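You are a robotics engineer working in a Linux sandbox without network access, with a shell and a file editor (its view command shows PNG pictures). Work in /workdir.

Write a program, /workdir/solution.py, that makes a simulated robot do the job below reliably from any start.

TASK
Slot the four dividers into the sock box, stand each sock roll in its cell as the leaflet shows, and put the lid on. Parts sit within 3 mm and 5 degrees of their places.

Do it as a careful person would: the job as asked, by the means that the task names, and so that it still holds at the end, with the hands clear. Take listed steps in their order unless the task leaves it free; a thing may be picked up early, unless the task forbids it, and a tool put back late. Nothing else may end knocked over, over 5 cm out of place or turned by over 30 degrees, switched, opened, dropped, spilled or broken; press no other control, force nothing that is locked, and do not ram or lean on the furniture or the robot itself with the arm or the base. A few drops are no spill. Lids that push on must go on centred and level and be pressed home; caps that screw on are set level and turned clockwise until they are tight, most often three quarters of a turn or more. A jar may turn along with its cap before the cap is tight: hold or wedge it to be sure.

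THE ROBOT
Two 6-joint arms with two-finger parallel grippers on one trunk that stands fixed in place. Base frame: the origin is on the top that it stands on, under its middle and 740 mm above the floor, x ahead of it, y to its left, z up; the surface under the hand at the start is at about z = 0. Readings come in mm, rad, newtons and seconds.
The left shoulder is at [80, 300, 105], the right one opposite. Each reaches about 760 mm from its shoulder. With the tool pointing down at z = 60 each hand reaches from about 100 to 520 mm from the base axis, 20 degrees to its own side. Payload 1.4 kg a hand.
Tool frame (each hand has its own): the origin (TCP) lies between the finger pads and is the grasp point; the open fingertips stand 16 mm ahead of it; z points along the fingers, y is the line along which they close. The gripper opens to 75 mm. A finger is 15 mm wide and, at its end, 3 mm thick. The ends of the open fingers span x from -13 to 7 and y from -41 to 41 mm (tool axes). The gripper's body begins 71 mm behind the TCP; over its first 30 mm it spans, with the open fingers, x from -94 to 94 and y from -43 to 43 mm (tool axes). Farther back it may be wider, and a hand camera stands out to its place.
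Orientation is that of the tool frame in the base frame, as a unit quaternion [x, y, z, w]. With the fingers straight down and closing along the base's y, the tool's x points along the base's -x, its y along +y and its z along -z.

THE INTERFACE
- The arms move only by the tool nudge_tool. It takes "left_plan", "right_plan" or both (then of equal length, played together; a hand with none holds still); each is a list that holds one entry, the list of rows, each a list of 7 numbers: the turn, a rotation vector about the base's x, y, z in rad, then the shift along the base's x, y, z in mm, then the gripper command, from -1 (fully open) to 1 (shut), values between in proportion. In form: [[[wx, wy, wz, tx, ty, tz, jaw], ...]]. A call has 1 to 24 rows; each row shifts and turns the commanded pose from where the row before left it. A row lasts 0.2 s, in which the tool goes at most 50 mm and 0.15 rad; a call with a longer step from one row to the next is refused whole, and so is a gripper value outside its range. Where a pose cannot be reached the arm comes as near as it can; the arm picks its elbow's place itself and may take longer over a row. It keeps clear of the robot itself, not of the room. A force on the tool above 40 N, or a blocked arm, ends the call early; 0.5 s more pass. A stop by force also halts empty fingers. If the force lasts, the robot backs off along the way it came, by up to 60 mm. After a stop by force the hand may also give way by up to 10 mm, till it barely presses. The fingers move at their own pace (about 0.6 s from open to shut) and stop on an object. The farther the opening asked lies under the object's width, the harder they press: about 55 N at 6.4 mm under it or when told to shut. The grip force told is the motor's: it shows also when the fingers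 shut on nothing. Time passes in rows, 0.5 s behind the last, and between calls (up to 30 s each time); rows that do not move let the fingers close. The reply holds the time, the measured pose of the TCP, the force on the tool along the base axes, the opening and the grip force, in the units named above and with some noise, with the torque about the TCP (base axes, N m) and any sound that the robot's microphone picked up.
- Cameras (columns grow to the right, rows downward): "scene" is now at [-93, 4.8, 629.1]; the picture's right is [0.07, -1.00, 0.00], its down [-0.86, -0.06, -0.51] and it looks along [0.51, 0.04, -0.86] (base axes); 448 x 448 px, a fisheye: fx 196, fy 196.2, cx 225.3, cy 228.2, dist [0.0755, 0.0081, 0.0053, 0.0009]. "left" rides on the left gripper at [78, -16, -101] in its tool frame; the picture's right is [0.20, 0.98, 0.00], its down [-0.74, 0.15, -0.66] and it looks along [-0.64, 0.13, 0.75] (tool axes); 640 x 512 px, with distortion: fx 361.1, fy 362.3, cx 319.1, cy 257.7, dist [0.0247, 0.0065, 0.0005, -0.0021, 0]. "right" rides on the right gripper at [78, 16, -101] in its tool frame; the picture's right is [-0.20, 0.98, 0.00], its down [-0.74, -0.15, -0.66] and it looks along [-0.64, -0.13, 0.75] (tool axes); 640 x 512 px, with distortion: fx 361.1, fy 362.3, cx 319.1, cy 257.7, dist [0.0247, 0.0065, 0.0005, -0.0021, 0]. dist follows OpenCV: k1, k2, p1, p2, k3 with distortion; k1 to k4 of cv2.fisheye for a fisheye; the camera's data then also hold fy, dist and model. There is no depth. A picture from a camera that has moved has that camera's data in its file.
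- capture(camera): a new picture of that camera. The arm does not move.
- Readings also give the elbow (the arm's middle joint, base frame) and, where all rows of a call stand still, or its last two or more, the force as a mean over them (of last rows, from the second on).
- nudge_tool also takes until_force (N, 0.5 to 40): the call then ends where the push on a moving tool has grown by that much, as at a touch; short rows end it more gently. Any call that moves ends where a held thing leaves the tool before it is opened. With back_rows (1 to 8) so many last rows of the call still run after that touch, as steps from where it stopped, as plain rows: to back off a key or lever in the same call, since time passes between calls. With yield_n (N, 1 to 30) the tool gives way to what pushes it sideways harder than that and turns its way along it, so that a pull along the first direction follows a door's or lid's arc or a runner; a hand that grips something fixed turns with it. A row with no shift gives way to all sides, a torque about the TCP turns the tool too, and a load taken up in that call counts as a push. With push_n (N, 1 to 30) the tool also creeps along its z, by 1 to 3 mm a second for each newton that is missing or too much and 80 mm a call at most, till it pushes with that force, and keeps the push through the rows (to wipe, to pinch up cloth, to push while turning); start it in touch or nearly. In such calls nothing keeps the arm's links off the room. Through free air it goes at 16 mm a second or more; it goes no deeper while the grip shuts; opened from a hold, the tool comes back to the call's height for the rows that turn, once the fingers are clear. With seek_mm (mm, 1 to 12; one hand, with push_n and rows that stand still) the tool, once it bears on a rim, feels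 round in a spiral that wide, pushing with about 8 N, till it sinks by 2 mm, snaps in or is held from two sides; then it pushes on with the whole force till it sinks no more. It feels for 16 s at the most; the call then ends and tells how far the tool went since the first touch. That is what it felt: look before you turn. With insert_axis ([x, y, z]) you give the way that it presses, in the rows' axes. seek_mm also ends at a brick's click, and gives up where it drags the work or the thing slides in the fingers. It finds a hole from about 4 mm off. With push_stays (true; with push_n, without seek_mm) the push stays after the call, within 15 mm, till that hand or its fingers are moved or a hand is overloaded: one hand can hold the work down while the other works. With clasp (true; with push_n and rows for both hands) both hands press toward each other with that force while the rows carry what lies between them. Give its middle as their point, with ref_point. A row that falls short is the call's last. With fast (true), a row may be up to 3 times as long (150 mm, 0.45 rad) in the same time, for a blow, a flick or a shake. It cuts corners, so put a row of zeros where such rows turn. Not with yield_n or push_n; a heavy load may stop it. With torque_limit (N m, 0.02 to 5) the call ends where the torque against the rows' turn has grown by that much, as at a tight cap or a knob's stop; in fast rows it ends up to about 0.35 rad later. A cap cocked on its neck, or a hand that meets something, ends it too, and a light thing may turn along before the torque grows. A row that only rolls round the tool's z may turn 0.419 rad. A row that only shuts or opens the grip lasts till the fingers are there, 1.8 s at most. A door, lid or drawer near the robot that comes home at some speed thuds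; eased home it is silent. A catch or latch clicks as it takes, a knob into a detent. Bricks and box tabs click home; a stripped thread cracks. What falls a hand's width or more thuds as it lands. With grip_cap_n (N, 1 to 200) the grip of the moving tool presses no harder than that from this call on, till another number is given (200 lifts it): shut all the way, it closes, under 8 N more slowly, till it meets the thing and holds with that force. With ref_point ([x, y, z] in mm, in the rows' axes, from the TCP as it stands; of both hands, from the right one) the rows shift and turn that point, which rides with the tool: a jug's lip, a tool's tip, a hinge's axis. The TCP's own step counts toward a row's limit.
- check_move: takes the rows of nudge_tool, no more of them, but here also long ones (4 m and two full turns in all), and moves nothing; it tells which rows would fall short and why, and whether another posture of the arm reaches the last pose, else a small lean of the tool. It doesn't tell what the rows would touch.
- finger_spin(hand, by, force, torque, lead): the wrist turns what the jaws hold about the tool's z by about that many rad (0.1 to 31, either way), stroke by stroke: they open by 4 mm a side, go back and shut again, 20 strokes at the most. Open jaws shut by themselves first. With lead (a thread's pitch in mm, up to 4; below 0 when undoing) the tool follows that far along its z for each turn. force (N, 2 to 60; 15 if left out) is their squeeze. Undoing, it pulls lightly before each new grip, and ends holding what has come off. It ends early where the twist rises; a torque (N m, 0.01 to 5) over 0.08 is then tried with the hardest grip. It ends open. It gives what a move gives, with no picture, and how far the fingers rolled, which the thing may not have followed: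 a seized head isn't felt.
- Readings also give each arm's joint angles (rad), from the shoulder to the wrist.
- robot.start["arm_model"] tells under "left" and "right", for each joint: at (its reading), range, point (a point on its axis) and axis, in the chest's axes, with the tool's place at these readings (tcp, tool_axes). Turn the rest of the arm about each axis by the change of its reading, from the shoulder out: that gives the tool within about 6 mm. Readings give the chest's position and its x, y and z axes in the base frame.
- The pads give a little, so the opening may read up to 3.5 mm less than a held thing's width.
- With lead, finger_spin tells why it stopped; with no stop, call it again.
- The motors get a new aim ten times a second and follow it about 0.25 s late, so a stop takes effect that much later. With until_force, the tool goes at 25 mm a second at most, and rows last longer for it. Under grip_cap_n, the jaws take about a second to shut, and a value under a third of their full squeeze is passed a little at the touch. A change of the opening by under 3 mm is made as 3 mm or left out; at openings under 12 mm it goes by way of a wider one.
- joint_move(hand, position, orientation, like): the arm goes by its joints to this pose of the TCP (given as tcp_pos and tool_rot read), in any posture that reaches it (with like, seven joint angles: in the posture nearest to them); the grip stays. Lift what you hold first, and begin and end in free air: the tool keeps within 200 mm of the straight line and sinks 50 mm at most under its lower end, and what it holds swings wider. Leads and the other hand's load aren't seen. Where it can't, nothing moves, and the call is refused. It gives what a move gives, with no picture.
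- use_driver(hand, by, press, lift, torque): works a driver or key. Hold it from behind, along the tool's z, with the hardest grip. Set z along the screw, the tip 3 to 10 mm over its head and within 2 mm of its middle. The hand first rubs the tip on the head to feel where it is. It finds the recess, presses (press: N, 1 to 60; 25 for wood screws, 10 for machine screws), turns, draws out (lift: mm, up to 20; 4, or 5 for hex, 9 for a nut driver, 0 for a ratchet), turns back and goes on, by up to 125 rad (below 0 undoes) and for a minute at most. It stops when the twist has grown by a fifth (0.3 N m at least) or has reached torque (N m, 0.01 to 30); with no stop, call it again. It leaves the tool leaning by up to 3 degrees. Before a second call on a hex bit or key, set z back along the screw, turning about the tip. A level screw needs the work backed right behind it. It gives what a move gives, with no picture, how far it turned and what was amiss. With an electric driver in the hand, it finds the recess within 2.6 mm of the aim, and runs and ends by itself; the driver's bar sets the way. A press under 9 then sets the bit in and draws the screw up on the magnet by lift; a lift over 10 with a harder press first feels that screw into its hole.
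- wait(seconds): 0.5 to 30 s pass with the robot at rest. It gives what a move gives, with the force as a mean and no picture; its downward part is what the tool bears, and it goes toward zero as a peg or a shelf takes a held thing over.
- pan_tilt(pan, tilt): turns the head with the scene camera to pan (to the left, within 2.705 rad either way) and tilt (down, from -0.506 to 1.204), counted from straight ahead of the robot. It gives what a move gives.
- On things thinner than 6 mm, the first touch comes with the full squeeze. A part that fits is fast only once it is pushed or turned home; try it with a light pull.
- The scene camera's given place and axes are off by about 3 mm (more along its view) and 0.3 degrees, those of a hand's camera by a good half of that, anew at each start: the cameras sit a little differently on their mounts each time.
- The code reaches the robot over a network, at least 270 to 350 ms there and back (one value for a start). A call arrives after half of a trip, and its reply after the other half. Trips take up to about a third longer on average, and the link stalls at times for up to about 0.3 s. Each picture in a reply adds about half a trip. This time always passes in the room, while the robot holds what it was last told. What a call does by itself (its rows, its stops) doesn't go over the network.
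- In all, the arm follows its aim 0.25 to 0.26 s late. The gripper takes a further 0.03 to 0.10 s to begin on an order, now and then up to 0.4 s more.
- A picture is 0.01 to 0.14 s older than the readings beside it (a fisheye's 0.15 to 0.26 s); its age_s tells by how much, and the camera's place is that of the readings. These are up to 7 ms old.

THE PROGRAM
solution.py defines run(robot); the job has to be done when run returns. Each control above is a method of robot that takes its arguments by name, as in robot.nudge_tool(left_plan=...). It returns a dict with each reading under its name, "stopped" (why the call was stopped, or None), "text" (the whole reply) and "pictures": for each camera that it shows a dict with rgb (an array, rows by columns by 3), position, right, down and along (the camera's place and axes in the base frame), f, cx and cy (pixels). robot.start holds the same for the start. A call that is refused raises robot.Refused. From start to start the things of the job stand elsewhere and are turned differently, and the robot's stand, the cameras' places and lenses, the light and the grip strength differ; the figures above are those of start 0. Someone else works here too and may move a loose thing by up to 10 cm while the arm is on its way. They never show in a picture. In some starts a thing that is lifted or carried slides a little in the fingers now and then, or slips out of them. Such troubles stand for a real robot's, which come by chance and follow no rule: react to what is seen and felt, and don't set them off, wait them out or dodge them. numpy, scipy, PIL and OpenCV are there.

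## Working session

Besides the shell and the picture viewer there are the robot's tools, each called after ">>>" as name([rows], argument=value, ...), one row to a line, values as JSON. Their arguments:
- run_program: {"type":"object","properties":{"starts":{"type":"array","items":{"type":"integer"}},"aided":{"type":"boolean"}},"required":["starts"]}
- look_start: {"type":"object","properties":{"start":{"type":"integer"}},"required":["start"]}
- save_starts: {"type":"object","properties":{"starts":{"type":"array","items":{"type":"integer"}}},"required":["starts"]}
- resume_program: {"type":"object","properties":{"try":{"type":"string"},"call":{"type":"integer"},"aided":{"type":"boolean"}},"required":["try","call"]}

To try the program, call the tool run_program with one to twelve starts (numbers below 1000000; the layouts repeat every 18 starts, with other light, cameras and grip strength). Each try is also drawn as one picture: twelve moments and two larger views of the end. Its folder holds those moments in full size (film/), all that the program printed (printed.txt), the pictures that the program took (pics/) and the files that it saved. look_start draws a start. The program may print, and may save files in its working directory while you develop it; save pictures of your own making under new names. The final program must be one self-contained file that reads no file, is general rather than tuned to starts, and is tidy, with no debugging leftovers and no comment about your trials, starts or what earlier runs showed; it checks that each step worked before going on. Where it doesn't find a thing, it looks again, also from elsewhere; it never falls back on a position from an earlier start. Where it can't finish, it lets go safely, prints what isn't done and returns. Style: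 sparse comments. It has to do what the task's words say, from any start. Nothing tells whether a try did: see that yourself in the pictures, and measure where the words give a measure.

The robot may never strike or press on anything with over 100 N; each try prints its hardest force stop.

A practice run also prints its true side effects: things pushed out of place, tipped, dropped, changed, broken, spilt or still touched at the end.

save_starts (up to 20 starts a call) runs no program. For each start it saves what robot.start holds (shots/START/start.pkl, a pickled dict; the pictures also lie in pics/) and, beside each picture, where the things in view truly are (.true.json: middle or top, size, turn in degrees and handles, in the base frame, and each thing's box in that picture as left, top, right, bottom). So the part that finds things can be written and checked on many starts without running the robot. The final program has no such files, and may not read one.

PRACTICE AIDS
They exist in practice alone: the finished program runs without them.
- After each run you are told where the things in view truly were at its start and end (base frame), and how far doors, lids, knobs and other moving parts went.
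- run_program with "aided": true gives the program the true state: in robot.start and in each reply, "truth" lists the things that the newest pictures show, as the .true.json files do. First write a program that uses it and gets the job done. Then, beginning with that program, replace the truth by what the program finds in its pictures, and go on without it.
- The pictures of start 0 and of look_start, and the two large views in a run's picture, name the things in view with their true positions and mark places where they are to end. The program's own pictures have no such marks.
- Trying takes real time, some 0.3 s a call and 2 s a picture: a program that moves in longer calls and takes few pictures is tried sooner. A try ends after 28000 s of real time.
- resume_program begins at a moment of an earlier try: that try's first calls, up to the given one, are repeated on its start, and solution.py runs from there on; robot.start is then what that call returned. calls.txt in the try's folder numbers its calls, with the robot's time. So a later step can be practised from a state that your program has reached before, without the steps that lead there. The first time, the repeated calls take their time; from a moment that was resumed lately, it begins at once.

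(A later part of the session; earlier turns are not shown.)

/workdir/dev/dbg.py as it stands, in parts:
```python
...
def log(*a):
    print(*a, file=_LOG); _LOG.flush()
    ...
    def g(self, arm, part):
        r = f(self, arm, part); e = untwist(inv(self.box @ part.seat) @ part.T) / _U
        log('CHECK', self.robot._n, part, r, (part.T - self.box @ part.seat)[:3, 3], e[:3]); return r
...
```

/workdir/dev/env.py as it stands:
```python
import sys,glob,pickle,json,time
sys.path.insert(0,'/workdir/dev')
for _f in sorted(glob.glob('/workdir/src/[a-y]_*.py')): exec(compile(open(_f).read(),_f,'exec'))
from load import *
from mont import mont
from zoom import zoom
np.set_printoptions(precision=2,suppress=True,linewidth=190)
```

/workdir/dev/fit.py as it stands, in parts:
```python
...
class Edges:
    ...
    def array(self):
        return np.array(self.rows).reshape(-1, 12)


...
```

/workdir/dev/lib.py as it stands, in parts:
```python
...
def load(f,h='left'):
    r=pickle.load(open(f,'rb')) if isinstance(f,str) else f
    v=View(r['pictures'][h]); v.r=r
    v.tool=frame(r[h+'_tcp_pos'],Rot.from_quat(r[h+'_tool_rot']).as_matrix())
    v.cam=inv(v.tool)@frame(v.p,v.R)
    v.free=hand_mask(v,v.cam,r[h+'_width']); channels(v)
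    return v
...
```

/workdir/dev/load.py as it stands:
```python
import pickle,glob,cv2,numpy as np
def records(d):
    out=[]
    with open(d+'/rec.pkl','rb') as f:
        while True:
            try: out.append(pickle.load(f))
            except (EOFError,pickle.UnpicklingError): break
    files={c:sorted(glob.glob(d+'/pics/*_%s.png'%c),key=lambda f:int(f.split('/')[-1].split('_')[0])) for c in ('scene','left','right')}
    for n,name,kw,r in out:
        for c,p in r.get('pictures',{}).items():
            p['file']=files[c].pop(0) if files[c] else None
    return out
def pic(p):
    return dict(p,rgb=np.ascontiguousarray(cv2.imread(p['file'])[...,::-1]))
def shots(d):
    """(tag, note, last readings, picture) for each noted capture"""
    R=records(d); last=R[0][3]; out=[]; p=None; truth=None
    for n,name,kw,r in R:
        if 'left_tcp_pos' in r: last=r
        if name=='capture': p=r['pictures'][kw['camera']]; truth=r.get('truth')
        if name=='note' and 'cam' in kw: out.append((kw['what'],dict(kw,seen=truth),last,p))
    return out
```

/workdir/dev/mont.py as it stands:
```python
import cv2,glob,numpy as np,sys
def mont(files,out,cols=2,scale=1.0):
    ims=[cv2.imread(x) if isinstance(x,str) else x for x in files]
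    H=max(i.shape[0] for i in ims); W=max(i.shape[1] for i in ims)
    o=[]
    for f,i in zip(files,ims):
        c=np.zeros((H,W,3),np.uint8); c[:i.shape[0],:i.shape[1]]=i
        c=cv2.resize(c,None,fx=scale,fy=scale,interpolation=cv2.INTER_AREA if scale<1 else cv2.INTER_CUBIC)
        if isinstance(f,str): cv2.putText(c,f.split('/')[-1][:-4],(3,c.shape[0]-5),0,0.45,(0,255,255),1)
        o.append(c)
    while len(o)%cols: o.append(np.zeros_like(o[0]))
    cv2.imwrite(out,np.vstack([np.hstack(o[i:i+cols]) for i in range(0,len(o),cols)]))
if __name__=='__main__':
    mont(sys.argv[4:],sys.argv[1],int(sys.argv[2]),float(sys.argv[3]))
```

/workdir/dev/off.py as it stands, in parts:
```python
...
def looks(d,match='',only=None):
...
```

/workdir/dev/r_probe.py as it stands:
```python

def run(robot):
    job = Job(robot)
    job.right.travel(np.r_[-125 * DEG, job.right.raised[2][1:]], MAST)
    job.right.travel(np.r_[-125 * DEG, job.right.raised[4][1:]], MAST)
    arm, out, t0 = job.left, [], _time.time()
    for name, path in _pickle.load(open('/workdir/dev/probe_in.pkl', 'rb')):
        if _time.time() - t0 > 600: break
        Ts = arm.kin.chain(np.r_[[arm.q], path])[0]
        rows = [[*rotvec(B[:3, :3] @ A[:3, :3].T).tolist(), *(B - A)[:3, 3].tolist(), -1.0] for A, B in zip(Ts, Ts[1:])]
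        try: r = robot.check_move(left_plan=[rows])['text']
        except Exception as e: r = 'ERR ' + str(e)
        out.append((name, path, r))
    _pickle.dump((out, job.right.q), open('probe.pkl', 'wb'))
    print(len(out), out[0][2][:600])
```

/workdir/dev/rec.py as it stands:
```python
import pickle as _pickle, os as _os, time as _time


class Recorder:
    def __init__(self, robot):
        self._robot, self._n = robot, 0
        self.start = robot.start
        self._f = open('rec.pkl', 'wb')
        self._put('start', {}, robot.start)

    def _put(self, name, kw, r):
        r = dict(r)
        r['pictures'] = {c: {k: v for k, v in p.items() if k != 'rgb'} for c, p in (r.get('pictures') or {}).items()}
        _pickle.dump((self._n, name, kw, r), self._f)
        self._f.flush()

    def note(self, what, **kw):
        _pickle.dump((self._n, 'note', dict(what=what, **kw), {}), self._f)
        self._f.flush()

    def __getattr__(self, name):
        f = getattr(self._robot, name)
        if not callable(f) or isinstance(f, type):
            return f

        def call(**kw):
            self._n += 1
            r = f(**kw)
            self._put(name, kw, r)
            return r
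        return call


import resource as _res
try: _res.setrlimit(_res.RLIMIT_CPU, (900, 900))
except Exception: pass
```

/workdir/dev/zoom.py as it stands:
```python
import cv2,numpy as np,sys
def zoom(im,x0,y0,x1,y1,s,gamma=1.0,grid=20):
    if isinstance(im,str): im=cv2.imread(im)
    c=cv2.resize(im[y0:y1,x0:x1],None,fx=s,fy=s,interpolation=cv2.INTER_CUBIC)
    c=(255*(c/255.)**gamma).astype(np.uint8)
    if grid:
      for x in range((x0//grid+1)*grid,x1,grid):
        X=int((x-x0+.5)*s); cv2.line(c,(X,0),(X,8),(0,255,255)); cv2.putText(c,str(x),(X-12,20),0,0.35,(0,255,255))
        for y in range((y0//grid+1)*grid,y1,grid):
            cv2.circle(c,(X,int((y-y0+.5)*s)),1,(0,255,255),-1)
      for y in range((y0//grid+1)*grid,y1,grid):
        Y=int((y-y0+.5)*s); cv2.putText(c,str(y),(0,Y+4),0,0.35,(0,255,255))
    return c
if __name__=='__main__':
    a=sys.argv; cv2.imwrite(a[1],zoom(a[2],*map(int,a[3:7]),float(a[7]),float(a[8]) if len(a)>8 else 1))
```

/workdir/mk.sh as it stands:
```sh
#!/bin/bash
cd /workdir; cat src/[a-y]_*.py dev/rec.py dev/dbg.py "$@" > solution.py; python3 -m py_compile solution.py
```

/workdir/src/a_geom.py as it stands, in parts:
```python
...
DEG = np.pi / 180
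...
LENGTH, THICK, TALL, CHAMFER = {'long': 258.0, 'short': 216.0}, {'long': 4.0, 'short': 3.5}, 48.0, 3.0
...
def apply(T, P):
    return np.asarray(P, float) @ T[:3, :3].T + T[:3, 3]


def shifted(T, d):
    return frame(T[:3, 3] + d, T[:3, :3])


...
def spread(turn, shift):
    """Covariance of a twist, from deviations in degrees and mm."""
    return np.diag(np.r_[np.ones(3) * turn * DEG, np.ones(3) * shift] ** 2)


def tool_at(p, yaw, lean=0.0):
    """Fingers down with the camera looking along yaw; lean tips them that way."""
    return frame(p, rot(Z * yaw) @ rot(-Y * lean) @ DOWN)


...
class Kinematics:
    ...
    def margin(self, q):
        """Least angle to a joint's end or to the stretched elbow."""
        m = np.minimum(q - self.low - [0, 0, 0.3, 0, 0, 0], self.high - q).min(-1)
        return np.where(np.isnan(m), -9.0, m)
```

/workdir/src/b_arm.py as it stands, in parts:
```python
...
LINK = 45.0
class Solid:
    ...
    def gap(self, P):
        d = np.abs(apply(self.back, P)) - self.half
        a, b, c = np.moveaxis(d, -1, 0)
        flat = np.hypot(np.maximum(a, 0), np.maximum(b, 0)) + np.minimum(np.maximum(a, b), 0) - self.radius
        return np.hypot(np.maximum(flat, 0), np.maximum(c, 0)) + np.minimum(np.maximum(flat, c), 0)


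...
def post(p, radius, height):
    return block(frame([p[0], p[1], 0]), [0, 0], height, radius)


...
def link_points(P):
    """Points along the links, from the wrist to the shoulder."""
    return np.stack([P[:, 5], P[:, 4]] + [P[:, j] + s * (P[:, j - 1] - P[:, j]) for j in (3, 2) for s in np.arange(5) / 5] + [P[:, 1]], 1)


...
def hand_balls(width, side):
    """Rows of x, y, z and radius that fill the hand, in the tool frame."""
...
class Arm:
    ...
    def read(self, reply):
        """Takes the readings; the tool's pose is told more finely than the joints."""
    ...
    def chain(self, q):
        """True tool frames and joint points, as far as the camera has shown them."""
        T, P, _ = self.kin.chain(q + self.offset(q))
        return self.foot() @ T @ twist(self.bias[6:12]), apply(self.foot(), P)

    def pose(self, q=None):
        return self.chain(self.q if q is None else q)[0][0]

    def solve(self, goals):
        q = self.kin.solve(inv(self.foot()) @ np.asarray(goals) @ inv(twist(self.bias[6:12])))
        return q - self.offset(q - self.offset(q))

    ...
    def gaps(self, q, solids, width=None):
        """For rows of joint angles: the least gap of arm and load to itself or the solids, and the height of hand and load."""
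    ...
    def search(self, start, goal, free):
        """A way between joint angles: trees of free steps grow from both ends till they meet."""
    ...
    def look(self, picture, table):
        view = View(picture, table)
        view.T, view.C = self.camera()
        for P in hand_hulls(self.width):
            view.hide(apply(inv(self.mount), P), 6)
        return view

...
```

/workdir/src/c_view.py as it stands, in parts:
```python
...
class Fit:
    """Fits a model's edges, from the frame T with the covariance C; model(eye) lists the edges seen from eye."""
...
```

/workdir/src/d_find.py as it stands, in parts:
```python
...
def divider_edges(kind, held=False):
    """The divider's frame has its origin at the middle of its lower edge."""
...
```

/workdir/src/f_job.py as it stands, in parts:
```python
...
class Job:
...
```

View /tmp/m1.png

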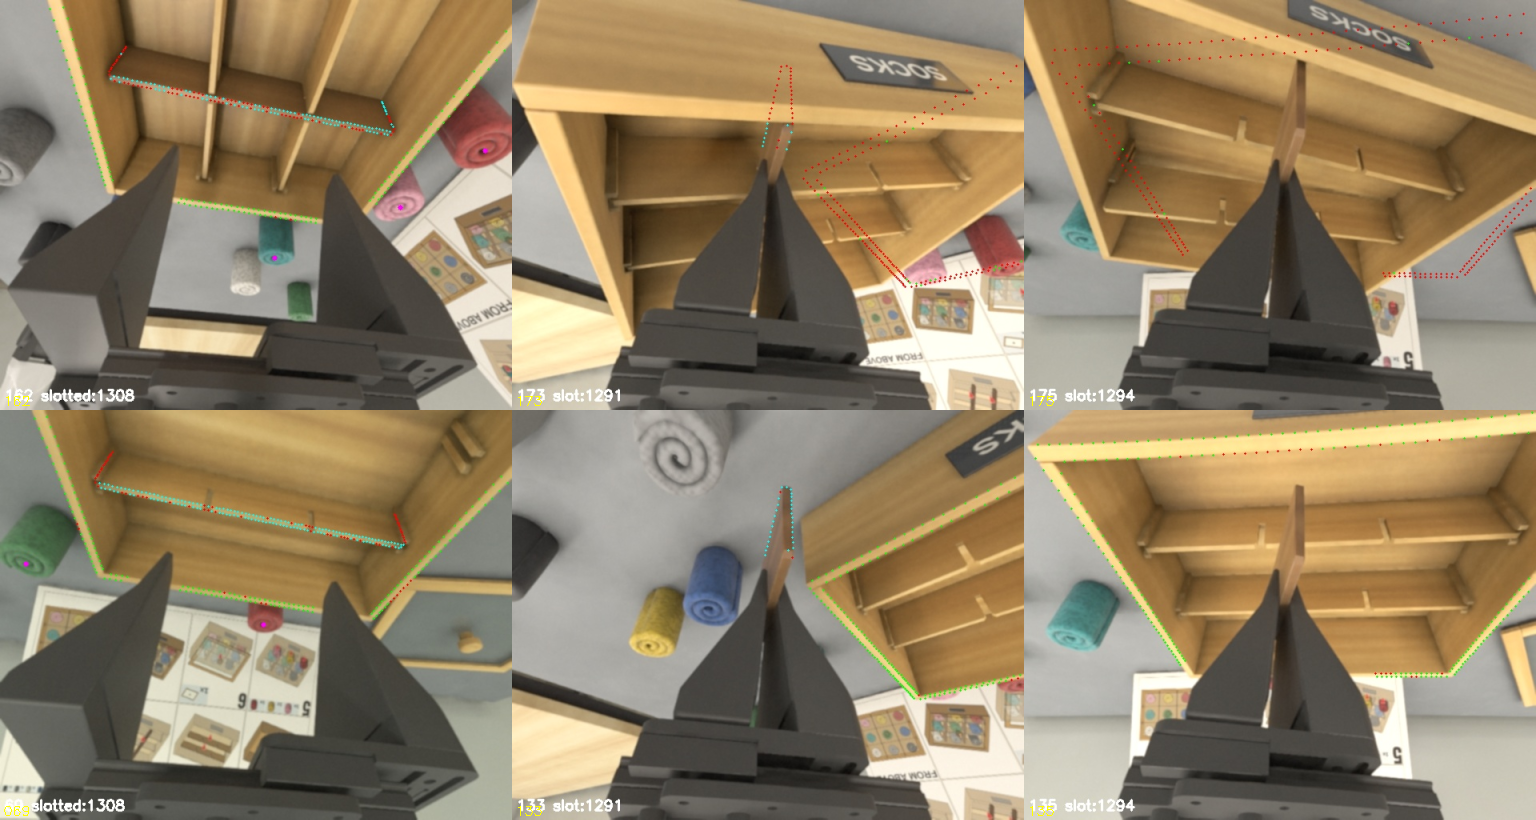

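```bash
cd /workdir && grep -E "choose|TROUBLE" runs/025_start52/log.txt | tail -32 | cut -c1-170 | head -24; cat > dev/mkprobe2.py <<'E'
import pickle,sys,numpy as np,glob,time
exec(''.join(open(f).read() for f in sorted(glob.glob('/workdir/src/[a-y]_*.py'))))
class R: start=pickle.load(open('/workdir/shots/0/start.pkl','rb'))
job=Job(R); arm=job.left
rng=np.random.default_rng(1); out=[]
for k in range(1500):
    b=rng.uniform(-1.2,1.2); z=rng.uniform(30,220); yaw=b+rng.uniform(-1.9,1.9); lean=max(0,rng.uniform(-25,35))*DEG
    Ts=[tool_at(arm.kin.base+[r*np.cos(b),r*np.sin(b),z],yaw,lean) for r in np.linspace(250,70,20)]
    q=arm.kin.solve(Ts); m=arm.kin.margin(q)>0.02
    n=len(q) if m.all() else np.argmin(m)
    if n<12 or arm.gaps(q[:n],[])[-1,0]>30: continue
    out.append(('own',np.r_[np.linspace(arm.q,q[0],5)[1:],q[:n]]))
    if len(out)>=300: break
pickle.dump(out,open('/workdir/dev/probe_in.pkl','wb')); print(len(out),k)
E
timeout 300 python3 dev/mkprobe2.py && ./mk.sh dev/r_probe.py
```

```text
     choose right grey roll [-61.6 -70.2   0. ] cost 34 [-1.2 -4.4 51.9] (yaw 75 lean 35) (yaw 60 lean 35) t 0.2
     choose right grey roll [-61.6 -70.2   0. ] cost 34 [-1.2 -4.4 51.9] (yaw 75 lean 35) (yaw 90 lean 35) t 0.2
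TROUBLE 302 Trouble('the grey roll is not where it was') attempt:1483/assemble:1447/pick_roll:1348/relay:1362/take:1200/locate:1184
     choose left grey roll [-101.7   -2.6    0. ] none
     choose left grey roll [-101.7   -2.6    0. ] none
     choose left grey roll [-101.7   -2.6    0. ] none
     choose left grey roll [-101.7   -2.6    0. ] none
     choose right grey roll [-101.7   -2.6    0. ] none
     choose right grey roll [-101.7   -2.6    0. ] none
     choose right grey roll [-101.7   -2.6    0. ] none
     choose left grey roll [-101.7   -2.6    0. ] none
TROUBLE 325 Trouble('no grasp on the grey roll') attempt:1483/assemble:1449/take:1204
     choose left grey roll [-101.7   -2.6    0. ] none
     choose left grey roll [-101.7   -2.6    0. ] none
     choose right grey roll [-101.7   -2.6    0. ] none
     choose left grey roll [-101.7   -2.6    0. ] none
TROUBLE 329 Trouble('no grasp on the grey roll') attempt:1483/assemble:1449/take:1204
     choose left grey roll [-101.7   -2.6    0. ] none
     choose left grey roll [-101.7   -2.6    0. ] none
     choose right grey roll [-101.7   -2.6    0. ] none
     choose left grey roll [-101.7   -2.6    0. ] none
TROUBLE 333 Trouble('no grasp on the grey roll') attempt:1483/assemble:1449/take:1204
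     choose left grey roll [-101.7   -2.6    0. ] none
     choose left grey roll [-101.7   -2.6    0. ] none
300 476
```

>>> run_program(starts=[36], aided=true)

```text
start 36: the program ran to its end; ended at 115 s after 302 calls; force stops 0; side effects: none; picture: runs/026_start36/film.png
truly, at the start (base frame, mm): long divider middle [343.0, 561.0, 24.0], turned -97.0 degrees; short divider middle [194.0, 590.0, 32.0], turned -90.0 degrees; long divider middle [308.0, 587.0, 32.0], turned -90.0 degrees; short divider middle [228.0, 590.0, 32.0], turned -90.0 degrees; black sock roll middle [381.0, -106.0, 32.0], turned 164.0 degrees; grey sock roll middle [108.0, -95.0, 32.0], turned -12.0 degrees; white sock roll middle [511.0, 271.0, 32.0], turned 48.0 degrees; blue sock roll middle [340.0, 82.0, 32.0], turned 107.0 degrees; green sock roll middle [481.0, 101.0, 32.0], turned -173.0 degrees; teal sock roll middle [128.0, 141.0, 32.0], turned 153.0 degrees; red sock roll middle [331.0, -13.0, 32.0], turned 38.0 degrees; yellow sock roll middle [529.0, -90.0, 32.0], turned 135.0 degrees; pink sock roll middle [442.0, -182.0, 32.0], turned -91.0 degrees; sock box lid middle [552.0, 682.0, 18.0], turned -12.0 degrees; sock box middle [325.0, 280.0, 40.0], turned -90.0 degrees; leaflet middle [670.0, 206.0, 133.0], turned -92.0 degrees
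truly, at the end (base frame, mm): long divider middle [343.0, 561.0, 24.0], turned -97.0 degrees; short divider middle [194.0, 590.0, 32.0], turned -90.0 degrees; long divider middle [308.0, 587.0, 32.0], turned -90.0 degrees; short divider middle [228.0, 590.0, 32.0], turned -90.0 degrees; black sock roll middle [381.0, -106.0, 32.0], turned 164.0 degrees; grey sock roll middle [108.0, -95.0, 32.0], turned -12.0 degrees; white sock roll middle [511.0, 271.0, 32.0], turned 48.0 degrees; blue sock roll middle [340.0, 82.0, 32.0], turned 107.0 degrees; green sock roll middle [481.0, 101.0, 32.0], turned -173.0 degrees; teal sock roll middle [128.0, 141.0, 32.0], turned 153.0 degrees; red sock roll middle [331.0, -13.0, 32.0], turned 38.0 degrees; yellow sock roll middle [529.0, -90.0, 32.0], turned 135.0 degrees; pink sock roll middle [442.0, -182.0, 32.0], turned -91.0 degrees; sock box lid middle [552.0, 682.0, 18.0], turned -12.0 degrees; sock box middle [325.0, 280.0, 40.0], turned -90.0 degrees; leaflet middle [670.0, 206.0, 133.0], turned -92.0 degrees
300 left hand would fall short: row 21, 22, 23 (row 21: the arm would meet the robot's body; short by 12.0 mm and 0.0 rad; no clear posture reaches the last pose from here)
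```

```bash
cd /workdir && cat > dev/t53.py <<'E'
import pickle,sys,numpy as np,glob,re
exec(''.join(open(f).read() for f in sorted(glob.glob('/workdir/src/[a-y]_*.py'))))
np.set_printoptions(precision=1,suppress=True,linewidth=200)
class R: start=pickle.load(open('/workdir/shots/0/start.pkl','rb'))
job=Job(R); arm=job.left; arm.SAG=0
out,_=pickle.load(open('/workdir/runs/026_start36/probe.pkl','rb'))
rows=[]
for name,path,text in out:
    m=re.search(r'short: row (\d+)',text); k=int(m.group(1))-1 if m else None
    if k is not None and k<5: continue
    q=path[k] if m else path[-1]
    T=arm.pose(q); g=arm.gaps([path[k-1] if m else q,q],[])[:,0]
    Tq,P=arm.chain(q[None]); b=hand_balls(75,1); h=apply(T,b[:,:3]); d=post(arm.kin.base,55,130).gap(h)-b[:,3]
    l=link_points(P)[0]; e=(np.linalg.norm(h[:,None]-l[None,-5:],axis=2).min(1)-LINK-b[:,3])
    why=re.search(r'\(row \d+: (.*?);',text).group(1) if m else 'free'
    rows.append((why,g[0],g[1],np.hypot(*(T[:2,3]-arm.kin.base[:2])),T[2,3],d.min(),d.argmin(),e.min(),e.argmin()))
for w in set(r[0] for r in rows):
    v=np.array([r[1:] for r in rows if r[0]==w]); print(w,len(v),np.percentile(v[:,1],[0,10,50,90,100]))
v=np.array([r[1:] for r in rows if 'body' in r[0]]); print(v[np.argsort(-v[:,1])[:14]])
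E
timeout 120 python3 dev/t53.py
```

```text
the arm would meet the robot's body 229 [-18.3 -10.2  -4.6   0.9  31.3]
free 71 [-14.6  -6.8   8.2  25.9  29.8]
[[ 40.1  31.3 136.3  50.1  40.6  13.   31.3  13. ]
 [ 36.3  27.1 145.8  45.6  37.1  28.   27.1  28. ]
 [ 24.7  15.5 145.8  36.8  23.9  29.   15.5  29. ]
 [ 20.6  14.1 136.3  56.6  16.3  46.   14.1  46. ]
 [ 21.8  12.9 136.3  63.2  19.9  28.   12.9  28. ]
 [ 18.2  11.2 136.3  45.2  11.2  46.   14.   46. ]
 [ 18.5   9.4 136.3  59.1  17.   13.    9.4  13. ]
 [ 17.7   8.5 136.3  43.1  17.9  29.    8.5  28. ]
 [ 17.3   8.4 136.3  44.4  15.3  29.    8.4  29. ]
 [ 15.2   6.3 136.3  33.6  13.8  13.    6.3  13. ]
 [ 13.1   3.7 212.1  54.7  12.9  46.    3.7  46. ]
 [ 12.    3.  136.3  31.    9.2  13.    3.   13. ]
 [ 11.3   2.6 126.8  64.9   8.3  28.    2.6  28. ]
 [  9.4   2.3 145.8  46.6   3.2  46.    2.3  46. ]]
```

```bash
cd /workdir && cat dev/off.py | head -40; grep -A22 "cover:14[0-9]* calls" runs/022_start46/log.txt | cut -c1-170 | tail -22; grep -h "CHECK.*lid" runs/02[25]_*/log.txt | cut -c1-100
```

```text
"""Offline access to the looks of a run."""
exec(open('/workdir/dev/env.py').read())
import os
_src=open('/workdir/dev/dbg.py').read(); _pickle=pickle
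exec(_src[_src.index('def _restore'):_src.index('_views = []')])
class Rb:
    def __init__(s,p): s.p=p
    def capture(s,camera): return dict(pictures={camera:pic(s.p)})
def looks(d,match='',only=None):
    R={n:r for n,name,kw,r in records(d) if name=='capture'}
    cp=sorted(glob.glob(d+'/cp_*.pkl'))
    full=pickle.load(open(cp[0],'rb'))['job'] if cp else {}
    for f in sorted(glob.glob(d+'/dbg/[0-9]*.pkl'),key=lambda f:int(os.path.basename(f)[:-4])):
        n=int(os.path.basename(f)[:-4]); S=pickle.load(open(f,'rb'))
        if match in S['tag'] and n in R and (only is None or n in only):
            p=R[n]['pictures'][S['hand']]
            job,S=_restore(f,Rb(p))
            for k in ('top','hints','unseen'):
                if k in full: setattr(job,k,full[k].copy())
            job.truth=R[n].get('truth'); job.file=p['file']
            yield n,S['tag'],job,[a for a in job.arms if a.name==S['hand']][0]
def marks(v,fits,box=None,k=3,gamma=0.8):
    im=(255*(np.clip(v.rgb[...,::-1],0,255)/255)**gamma).astype(np.uint8).copy()
    x0,y0,x1,y1=box or (0,0,640,512); im=cv2.resize(im[y0:y1,x0:x1],None,fx=k,fy=k,interpolation=cv2.INTER_CUBIC)
    for f in fits:
        if hasattr(f,'uv'):
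            for u,hh,vv in zip(f.uv,f.hit,f.free):
                cv2.circle(im,tuple(int(x) for x in ((u-[x0,y0]+.5)*k-.5).round()),1,((255,255,0) if hh else (0,0,255)) if vv else (255,0,0),-1)
    return im
     settle cover:1422 calls 8 from [ 0.3 -0.8  0.9 -0.5  2.   3.8] to [-0.3 -0.3  0.3 -2.1  1.1 -0.3] F [-2.4 -2.7 -3.3]
     glide 688 cover:1423 z 111.5 left [ 0.1 -0.4 -0.1 -0.8 -0.   0. ] F [-3.2  0.  -2.7]
     glide 689 cover:1423 z 110.0 left [ 0.3 -0.2 -0.  -0.4  0.  -0.2] F [1.8 3.  1.1]
     glide 690 cover:1423 z 108.5 left [ 0.  -0.1 -0.1  0.3  0.2 -0.2] F [-4.9 -0.4 -1.5]
     glide 691 cover:1423 z 107.0 left [-0.1  0.  -0.   1.1  0.4  0.6] F [-0.1  2.4  4.2]
     glide 692 cover:1423 z 105.5 left [-0.1  0.1 -0.   1.6  0.4  1.4] F [-2.4  2.2  7.8]
     glide 693 cover:1423 z 103.5 left [-0.2  0.4  0.2  2.6  0.6  2.5] F [-5.5  4.3 13.7]
     glide 694 cover:1423 z 101.5 left [-0.   0.6  0.1  3.   0.5  3.1] F [-5.9  7.  16.8]
     glide 695 cover:1423 z 99.5 left [-0.1  0.6  0.1  3.5  0.7  3.3] F [-13.4   8.1  18.5]
     glide 696 cover:1423 z 97.5 left [0.1 0.8 0.1 4.8 0.8 4.6] F [-10.4  11.7  22.5]
     glide 697 cover:1423 z 95.5 left [0.2 0.9 0.1 5.7 0.5 5.5] F [-17.2   5.   25.2]
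     sink cover:1423 left -1.0 F [-17.2   5.   25.2]
702 left  covers:1428                     moved [0.4 0.1 0.9] tcp [237.3 275.9 214.1] w 74.9 rolls 0
     fit covers:1428: hits 219 share 0.86 strain 0.3 d [-0.3 -0.3  0.   0.5 -1.1  1.7] sd [0.1 0.1 0.1 0.1 0.2 0.1]
CHECK 702 box lid True [ 0.5 -1.1  1.7] [-0.3 -0.3  0. ]
CHECKPOINT call 702 step 99 cpu 33
CHECK 939 box lid True [ 0.4 -1.1 -0.1] [ 0.1  0.2 -0. ]
CHECK 853 box lid True [-0.4 -1.1  0.1] [-0.1 -0.1 -0.5]
CHECK 881 box lid True [ 1.3 -0.2  0.2] [-0.2 -0.   0.4]
CHECK 717 box lid False [1.7 0.  1.5] [ 0.  -0.6 -0.2]
CHECK 758 box lid True [1.9 0.5 0.3] [-0.  -0.   0.2]
CHECK 757 box lid True [ 0.6 -0.6  0.2] [-0.2  0.   0.2]
CHECK 702 box lid True [ 0.5 -1.1  1.7] [-0.3 -0.3  0. ]
CHECK 746 box lid True [1.  0.  0.2] [0.1 0.1 0.1]
CHECK 781 box lid True [ 1.  -0.5 -0. ] [ 0.1  0.1 -0.2]
CHECK 614 box lid True [ 1.  -0.7 -0.1] [-0.1  0.1  0. ]
CHECK 786 box lid True [ 0.7  0.4 -0.3] [-0.2  0.1 -0.1]
CHECK 652 box lid True [0.4 1.4 0.1] [ 0.2  0.  -0. ]
CHECK 809 box lid False [1.1 0.5 1.3] [ 0.7  0.3 -0.2]
CHECK 845 box lid True [ 1.1 -0.3 -0.1] [-0.   0.1 -0.3]
CHECK 707 box lid True [ 0.4 -0.  -0.2] [-0.2  0.1 -0.2]
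CHECK 661 box lid True [ 0.3 -0.3 -0. ] [ 0.   0.  -0.6]
```

```bash
cd /workdir && cat > dev/t54.py <<'E'
import sys,re,glob,numpy as np
sys.path.insert(0,'/workdir/dev')
from load import records
for d in sys.argv[1:]:
    L=[l for l in open(d+'/log.txt') if 'glide' in l and ('cover:' in l or 'press' in l)]
    ns=[int(l.split()[1]) for l in L]
    if not ns: continue
    R={n:r for n,nm,kw,r in records(d) if nm!='note'}
    s=''
    for l,n in zip(L,ns):
        t=[t for t in R[n].get('truth') or [] if 'lid' in t['name']]
        z=t[0]['foot_top_z'] if t else None
        F=R[n]['left_wrist_force']
        if z and z[0]<81: s+=' %d-%d:%.0f'%(z[0],z[1],F[2])+('(%.0f)'%np.hypot(F[0],F[1]) if np.hypot(F[0],F[1])>9 else '')
    print(d[-2:],s)
E
python3 dev/t54.py runs/022_* runs/025_*
```

```text
36  80-117:-1 79-114:1 77-113:1 77-112:2 76-112:3 74-111:10 74-109:12 74-109:13 74-109:17 74-109:18(9) 74-109:22 74-109:28(14)
37  79-115:-1 79-115:0 77-113:0 76-113:0 74-112:6 74-112:8 74-109:11 74-109:13 74-109:20 74-109:21 74-109:24
39  78-115:-2 78-115:0 77-113:-6 76-112:-1 74-111:3 74-109:8 74-109:12 74-109:18 74-109:20 74-109:19 74-109:22(11) 74-109:27(10)
40  79-116:-3 78-115:2 77-113:2 76-113:3 74-114:7 74-114:10 74-113:14 74-113:18 74-113:18(13) 74-113:25(15) 74-113:30(22) 79-115:1 77-113:1 76-113:1 76-112:4 74-111:5 74-109:6(11) 74-109:13 74-109:14 74-109:16(10) 74-109:22(11) 74-109:30(16)
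42  80-118:1 80-117:0 78-116:1 76-113:2 75-112:1 74-112:4 74-109:10 74-109:11 74-109:16 74-109:21(9) 74-109:20(10) 74-109:23(12)
46  79-118:-3 78-116:1 78-114:-2 78-114:4 78-114:8 77-115:14 76-115:17(9) 76-115:18(16) 77-114:22(16) 78-114:25(18)
43  79-117:1 79-115:1 75-112:0 76-111:0 74-109:0 74-109:12 74-109:12 74-109:10(13) 74-109:18(13) 74-109:26(12) 74-109:30(20)
45  80-115:0 78-113:0 77-112:0 76-112:3 75-111:6 74-109:13 74-109:15 74-109:21 74-109:22 74-109:24 74-109:27
47  77-114:-4 78-114:1 77-114:5 75-113:8 74-113:14 74-113:17 74-113:20 74-112:21 74-109:23 74-109:25
48  77-116:1 78-115:-3 75-113:-5 74-113:-2 74-112:4 74-109:8 74-109:11 74-109:15 74-109:18 74-109:17 74-109:22(13) 74-109:28(16)
49  80-125:0 79-117:0 77-115:-1 77-114:-2 75-112:-1 74-112:2 74-110:4 74-109:10 74-109:13 74-109:16 74-109:21(9) 74-109:20(12)
56  78-115:1 79-115:-3 74-114:13 74-114:2 74-114:15 74-114:6 74-114:22 74-113:26 74-113:27 74-113:33 74-113:39 74-113:16 78-115:2 79-116:6 76-114:3 76-114:4 74-114:11 74-114:15 74-114:21 74-114:19 74-113:23 74-113:26 74-113:27 74-113:36 80-115:-2 78-115:6 78-115:5 77-115:13 77-115:17 77-115:16 77-115:22 76-116:24 76-116:26 74-109:22 74-109:26
57  80-116:0 79-115:-0 77-113:1 76-112:2 74-110:2 74-109:8 74-109:10 74-109:14 74-109:20 74-109:20 74-109:25
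62  80-118:0 79-116:0 79-116:2 78-114:3 77-113:5 74-113:10 74-113:15 74-113:18 74-112:20 74-112:21 74-112:26
```

```bash
cd /workdir && cat dev/env.py; cat > dev/t55.py <<'E'
exec(open('/workdir/dev/off.py').read())
res=[]
for d in sorted(glob.glob('/workdir/runs/02[25]_start*')):
    for n,tag,job,arm in looks(d,'slotted'):
        v=job.look(arm)
        part=[p for p in job.parts if isinstance(p,Divider) and p.seat is not None and not p.checked][-1]
        T=job.box@part.seat; row=[]
        m0=divider_edges(part.name); m1=divider_edges(part.name,True)
        top=lambda m:(lambda eye:(lambda E:E[E[:,2]>TALL-0.5])(m(eye)))
        for m in (m0,top(m0),top(m1)):
            for dz in (0,-5):
                f=Fit(v,m,shifted(T,Z*dz),spread([0.1,2,0.1],[0.3,0.3,5]),25)
                ends=np.outer([-1,1],X*part.half)
                row+=[f.share,np.abs(apply(f.T,ends)-apply(T,ends)).max()]
        res.append([part.name=='long']+row)
res=np.array(res); np.set_printoptions(precision=2)
for k in (1,0):
    print('long' if k else 'short'); print(np.percentile(res[res[:,0]==k,1:],[0,5,50,95,100],axis=0))
E
timeout 500 python3 dev/t55.py
```

```text
import sys,glob,pickle,json,time
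sys.path.insert(0,'/workdir/dev')
for _f in sorted(glob.glob('/workdir/src/[a-y]_*.py')): exec(compile(open(_f).read(),_f,'exec'))
from load import *
from mont import mont
from zoom import zoom
np.set_printoptions(precision=2,suppress=True,linewidth=190)
long
[[0.64 0.2  0.64 0.2  0.74 0.16 0.73 0.15 0.82 0.34 0.83 0.29]
 [0.67 0.41 0.68 0.32 0.77 0.38 0.77 0.33 0.89 0.48 0.88 0.45]
 [0.78 0.92 0.77 0.86 0.9  0.88 0.9  0.83 0.96 1.   0.96 0.95]
 [0.85 1.73 0.85 1.68 0.96 1.75 0.96 1.7  0.98 1.75 0.98 1.7 ]
 [0.86 1.77 0.86 1.73 0.97 1.93 0.96 1.88 0.98 1.85 0.98 1.8 ]]
short
[[0.56 0.33 0.63 0.32 0.66 0.17 0.67 0.19 0.75 0.17 0.74 0.22]
 [0.65 0.46 0.64 0.49 0.7  0.35 0.71 0.31 0.76 0.38 0.76 0.35]
 [0.72 1.36 0.72 1.55 0.79 1.57 0.79 1.6  0.89 1.62 0.88 1.68]
 [0.81 2.66 0.78 2.61 0.87 2.91 0.88 2.83 0.96 2.95 0.96 2.88]
 [0.88 3.32 0.86 3.41 0.92 3.19 0.93 3.29 0.98 3.12 0.98 3.2 ]]
```

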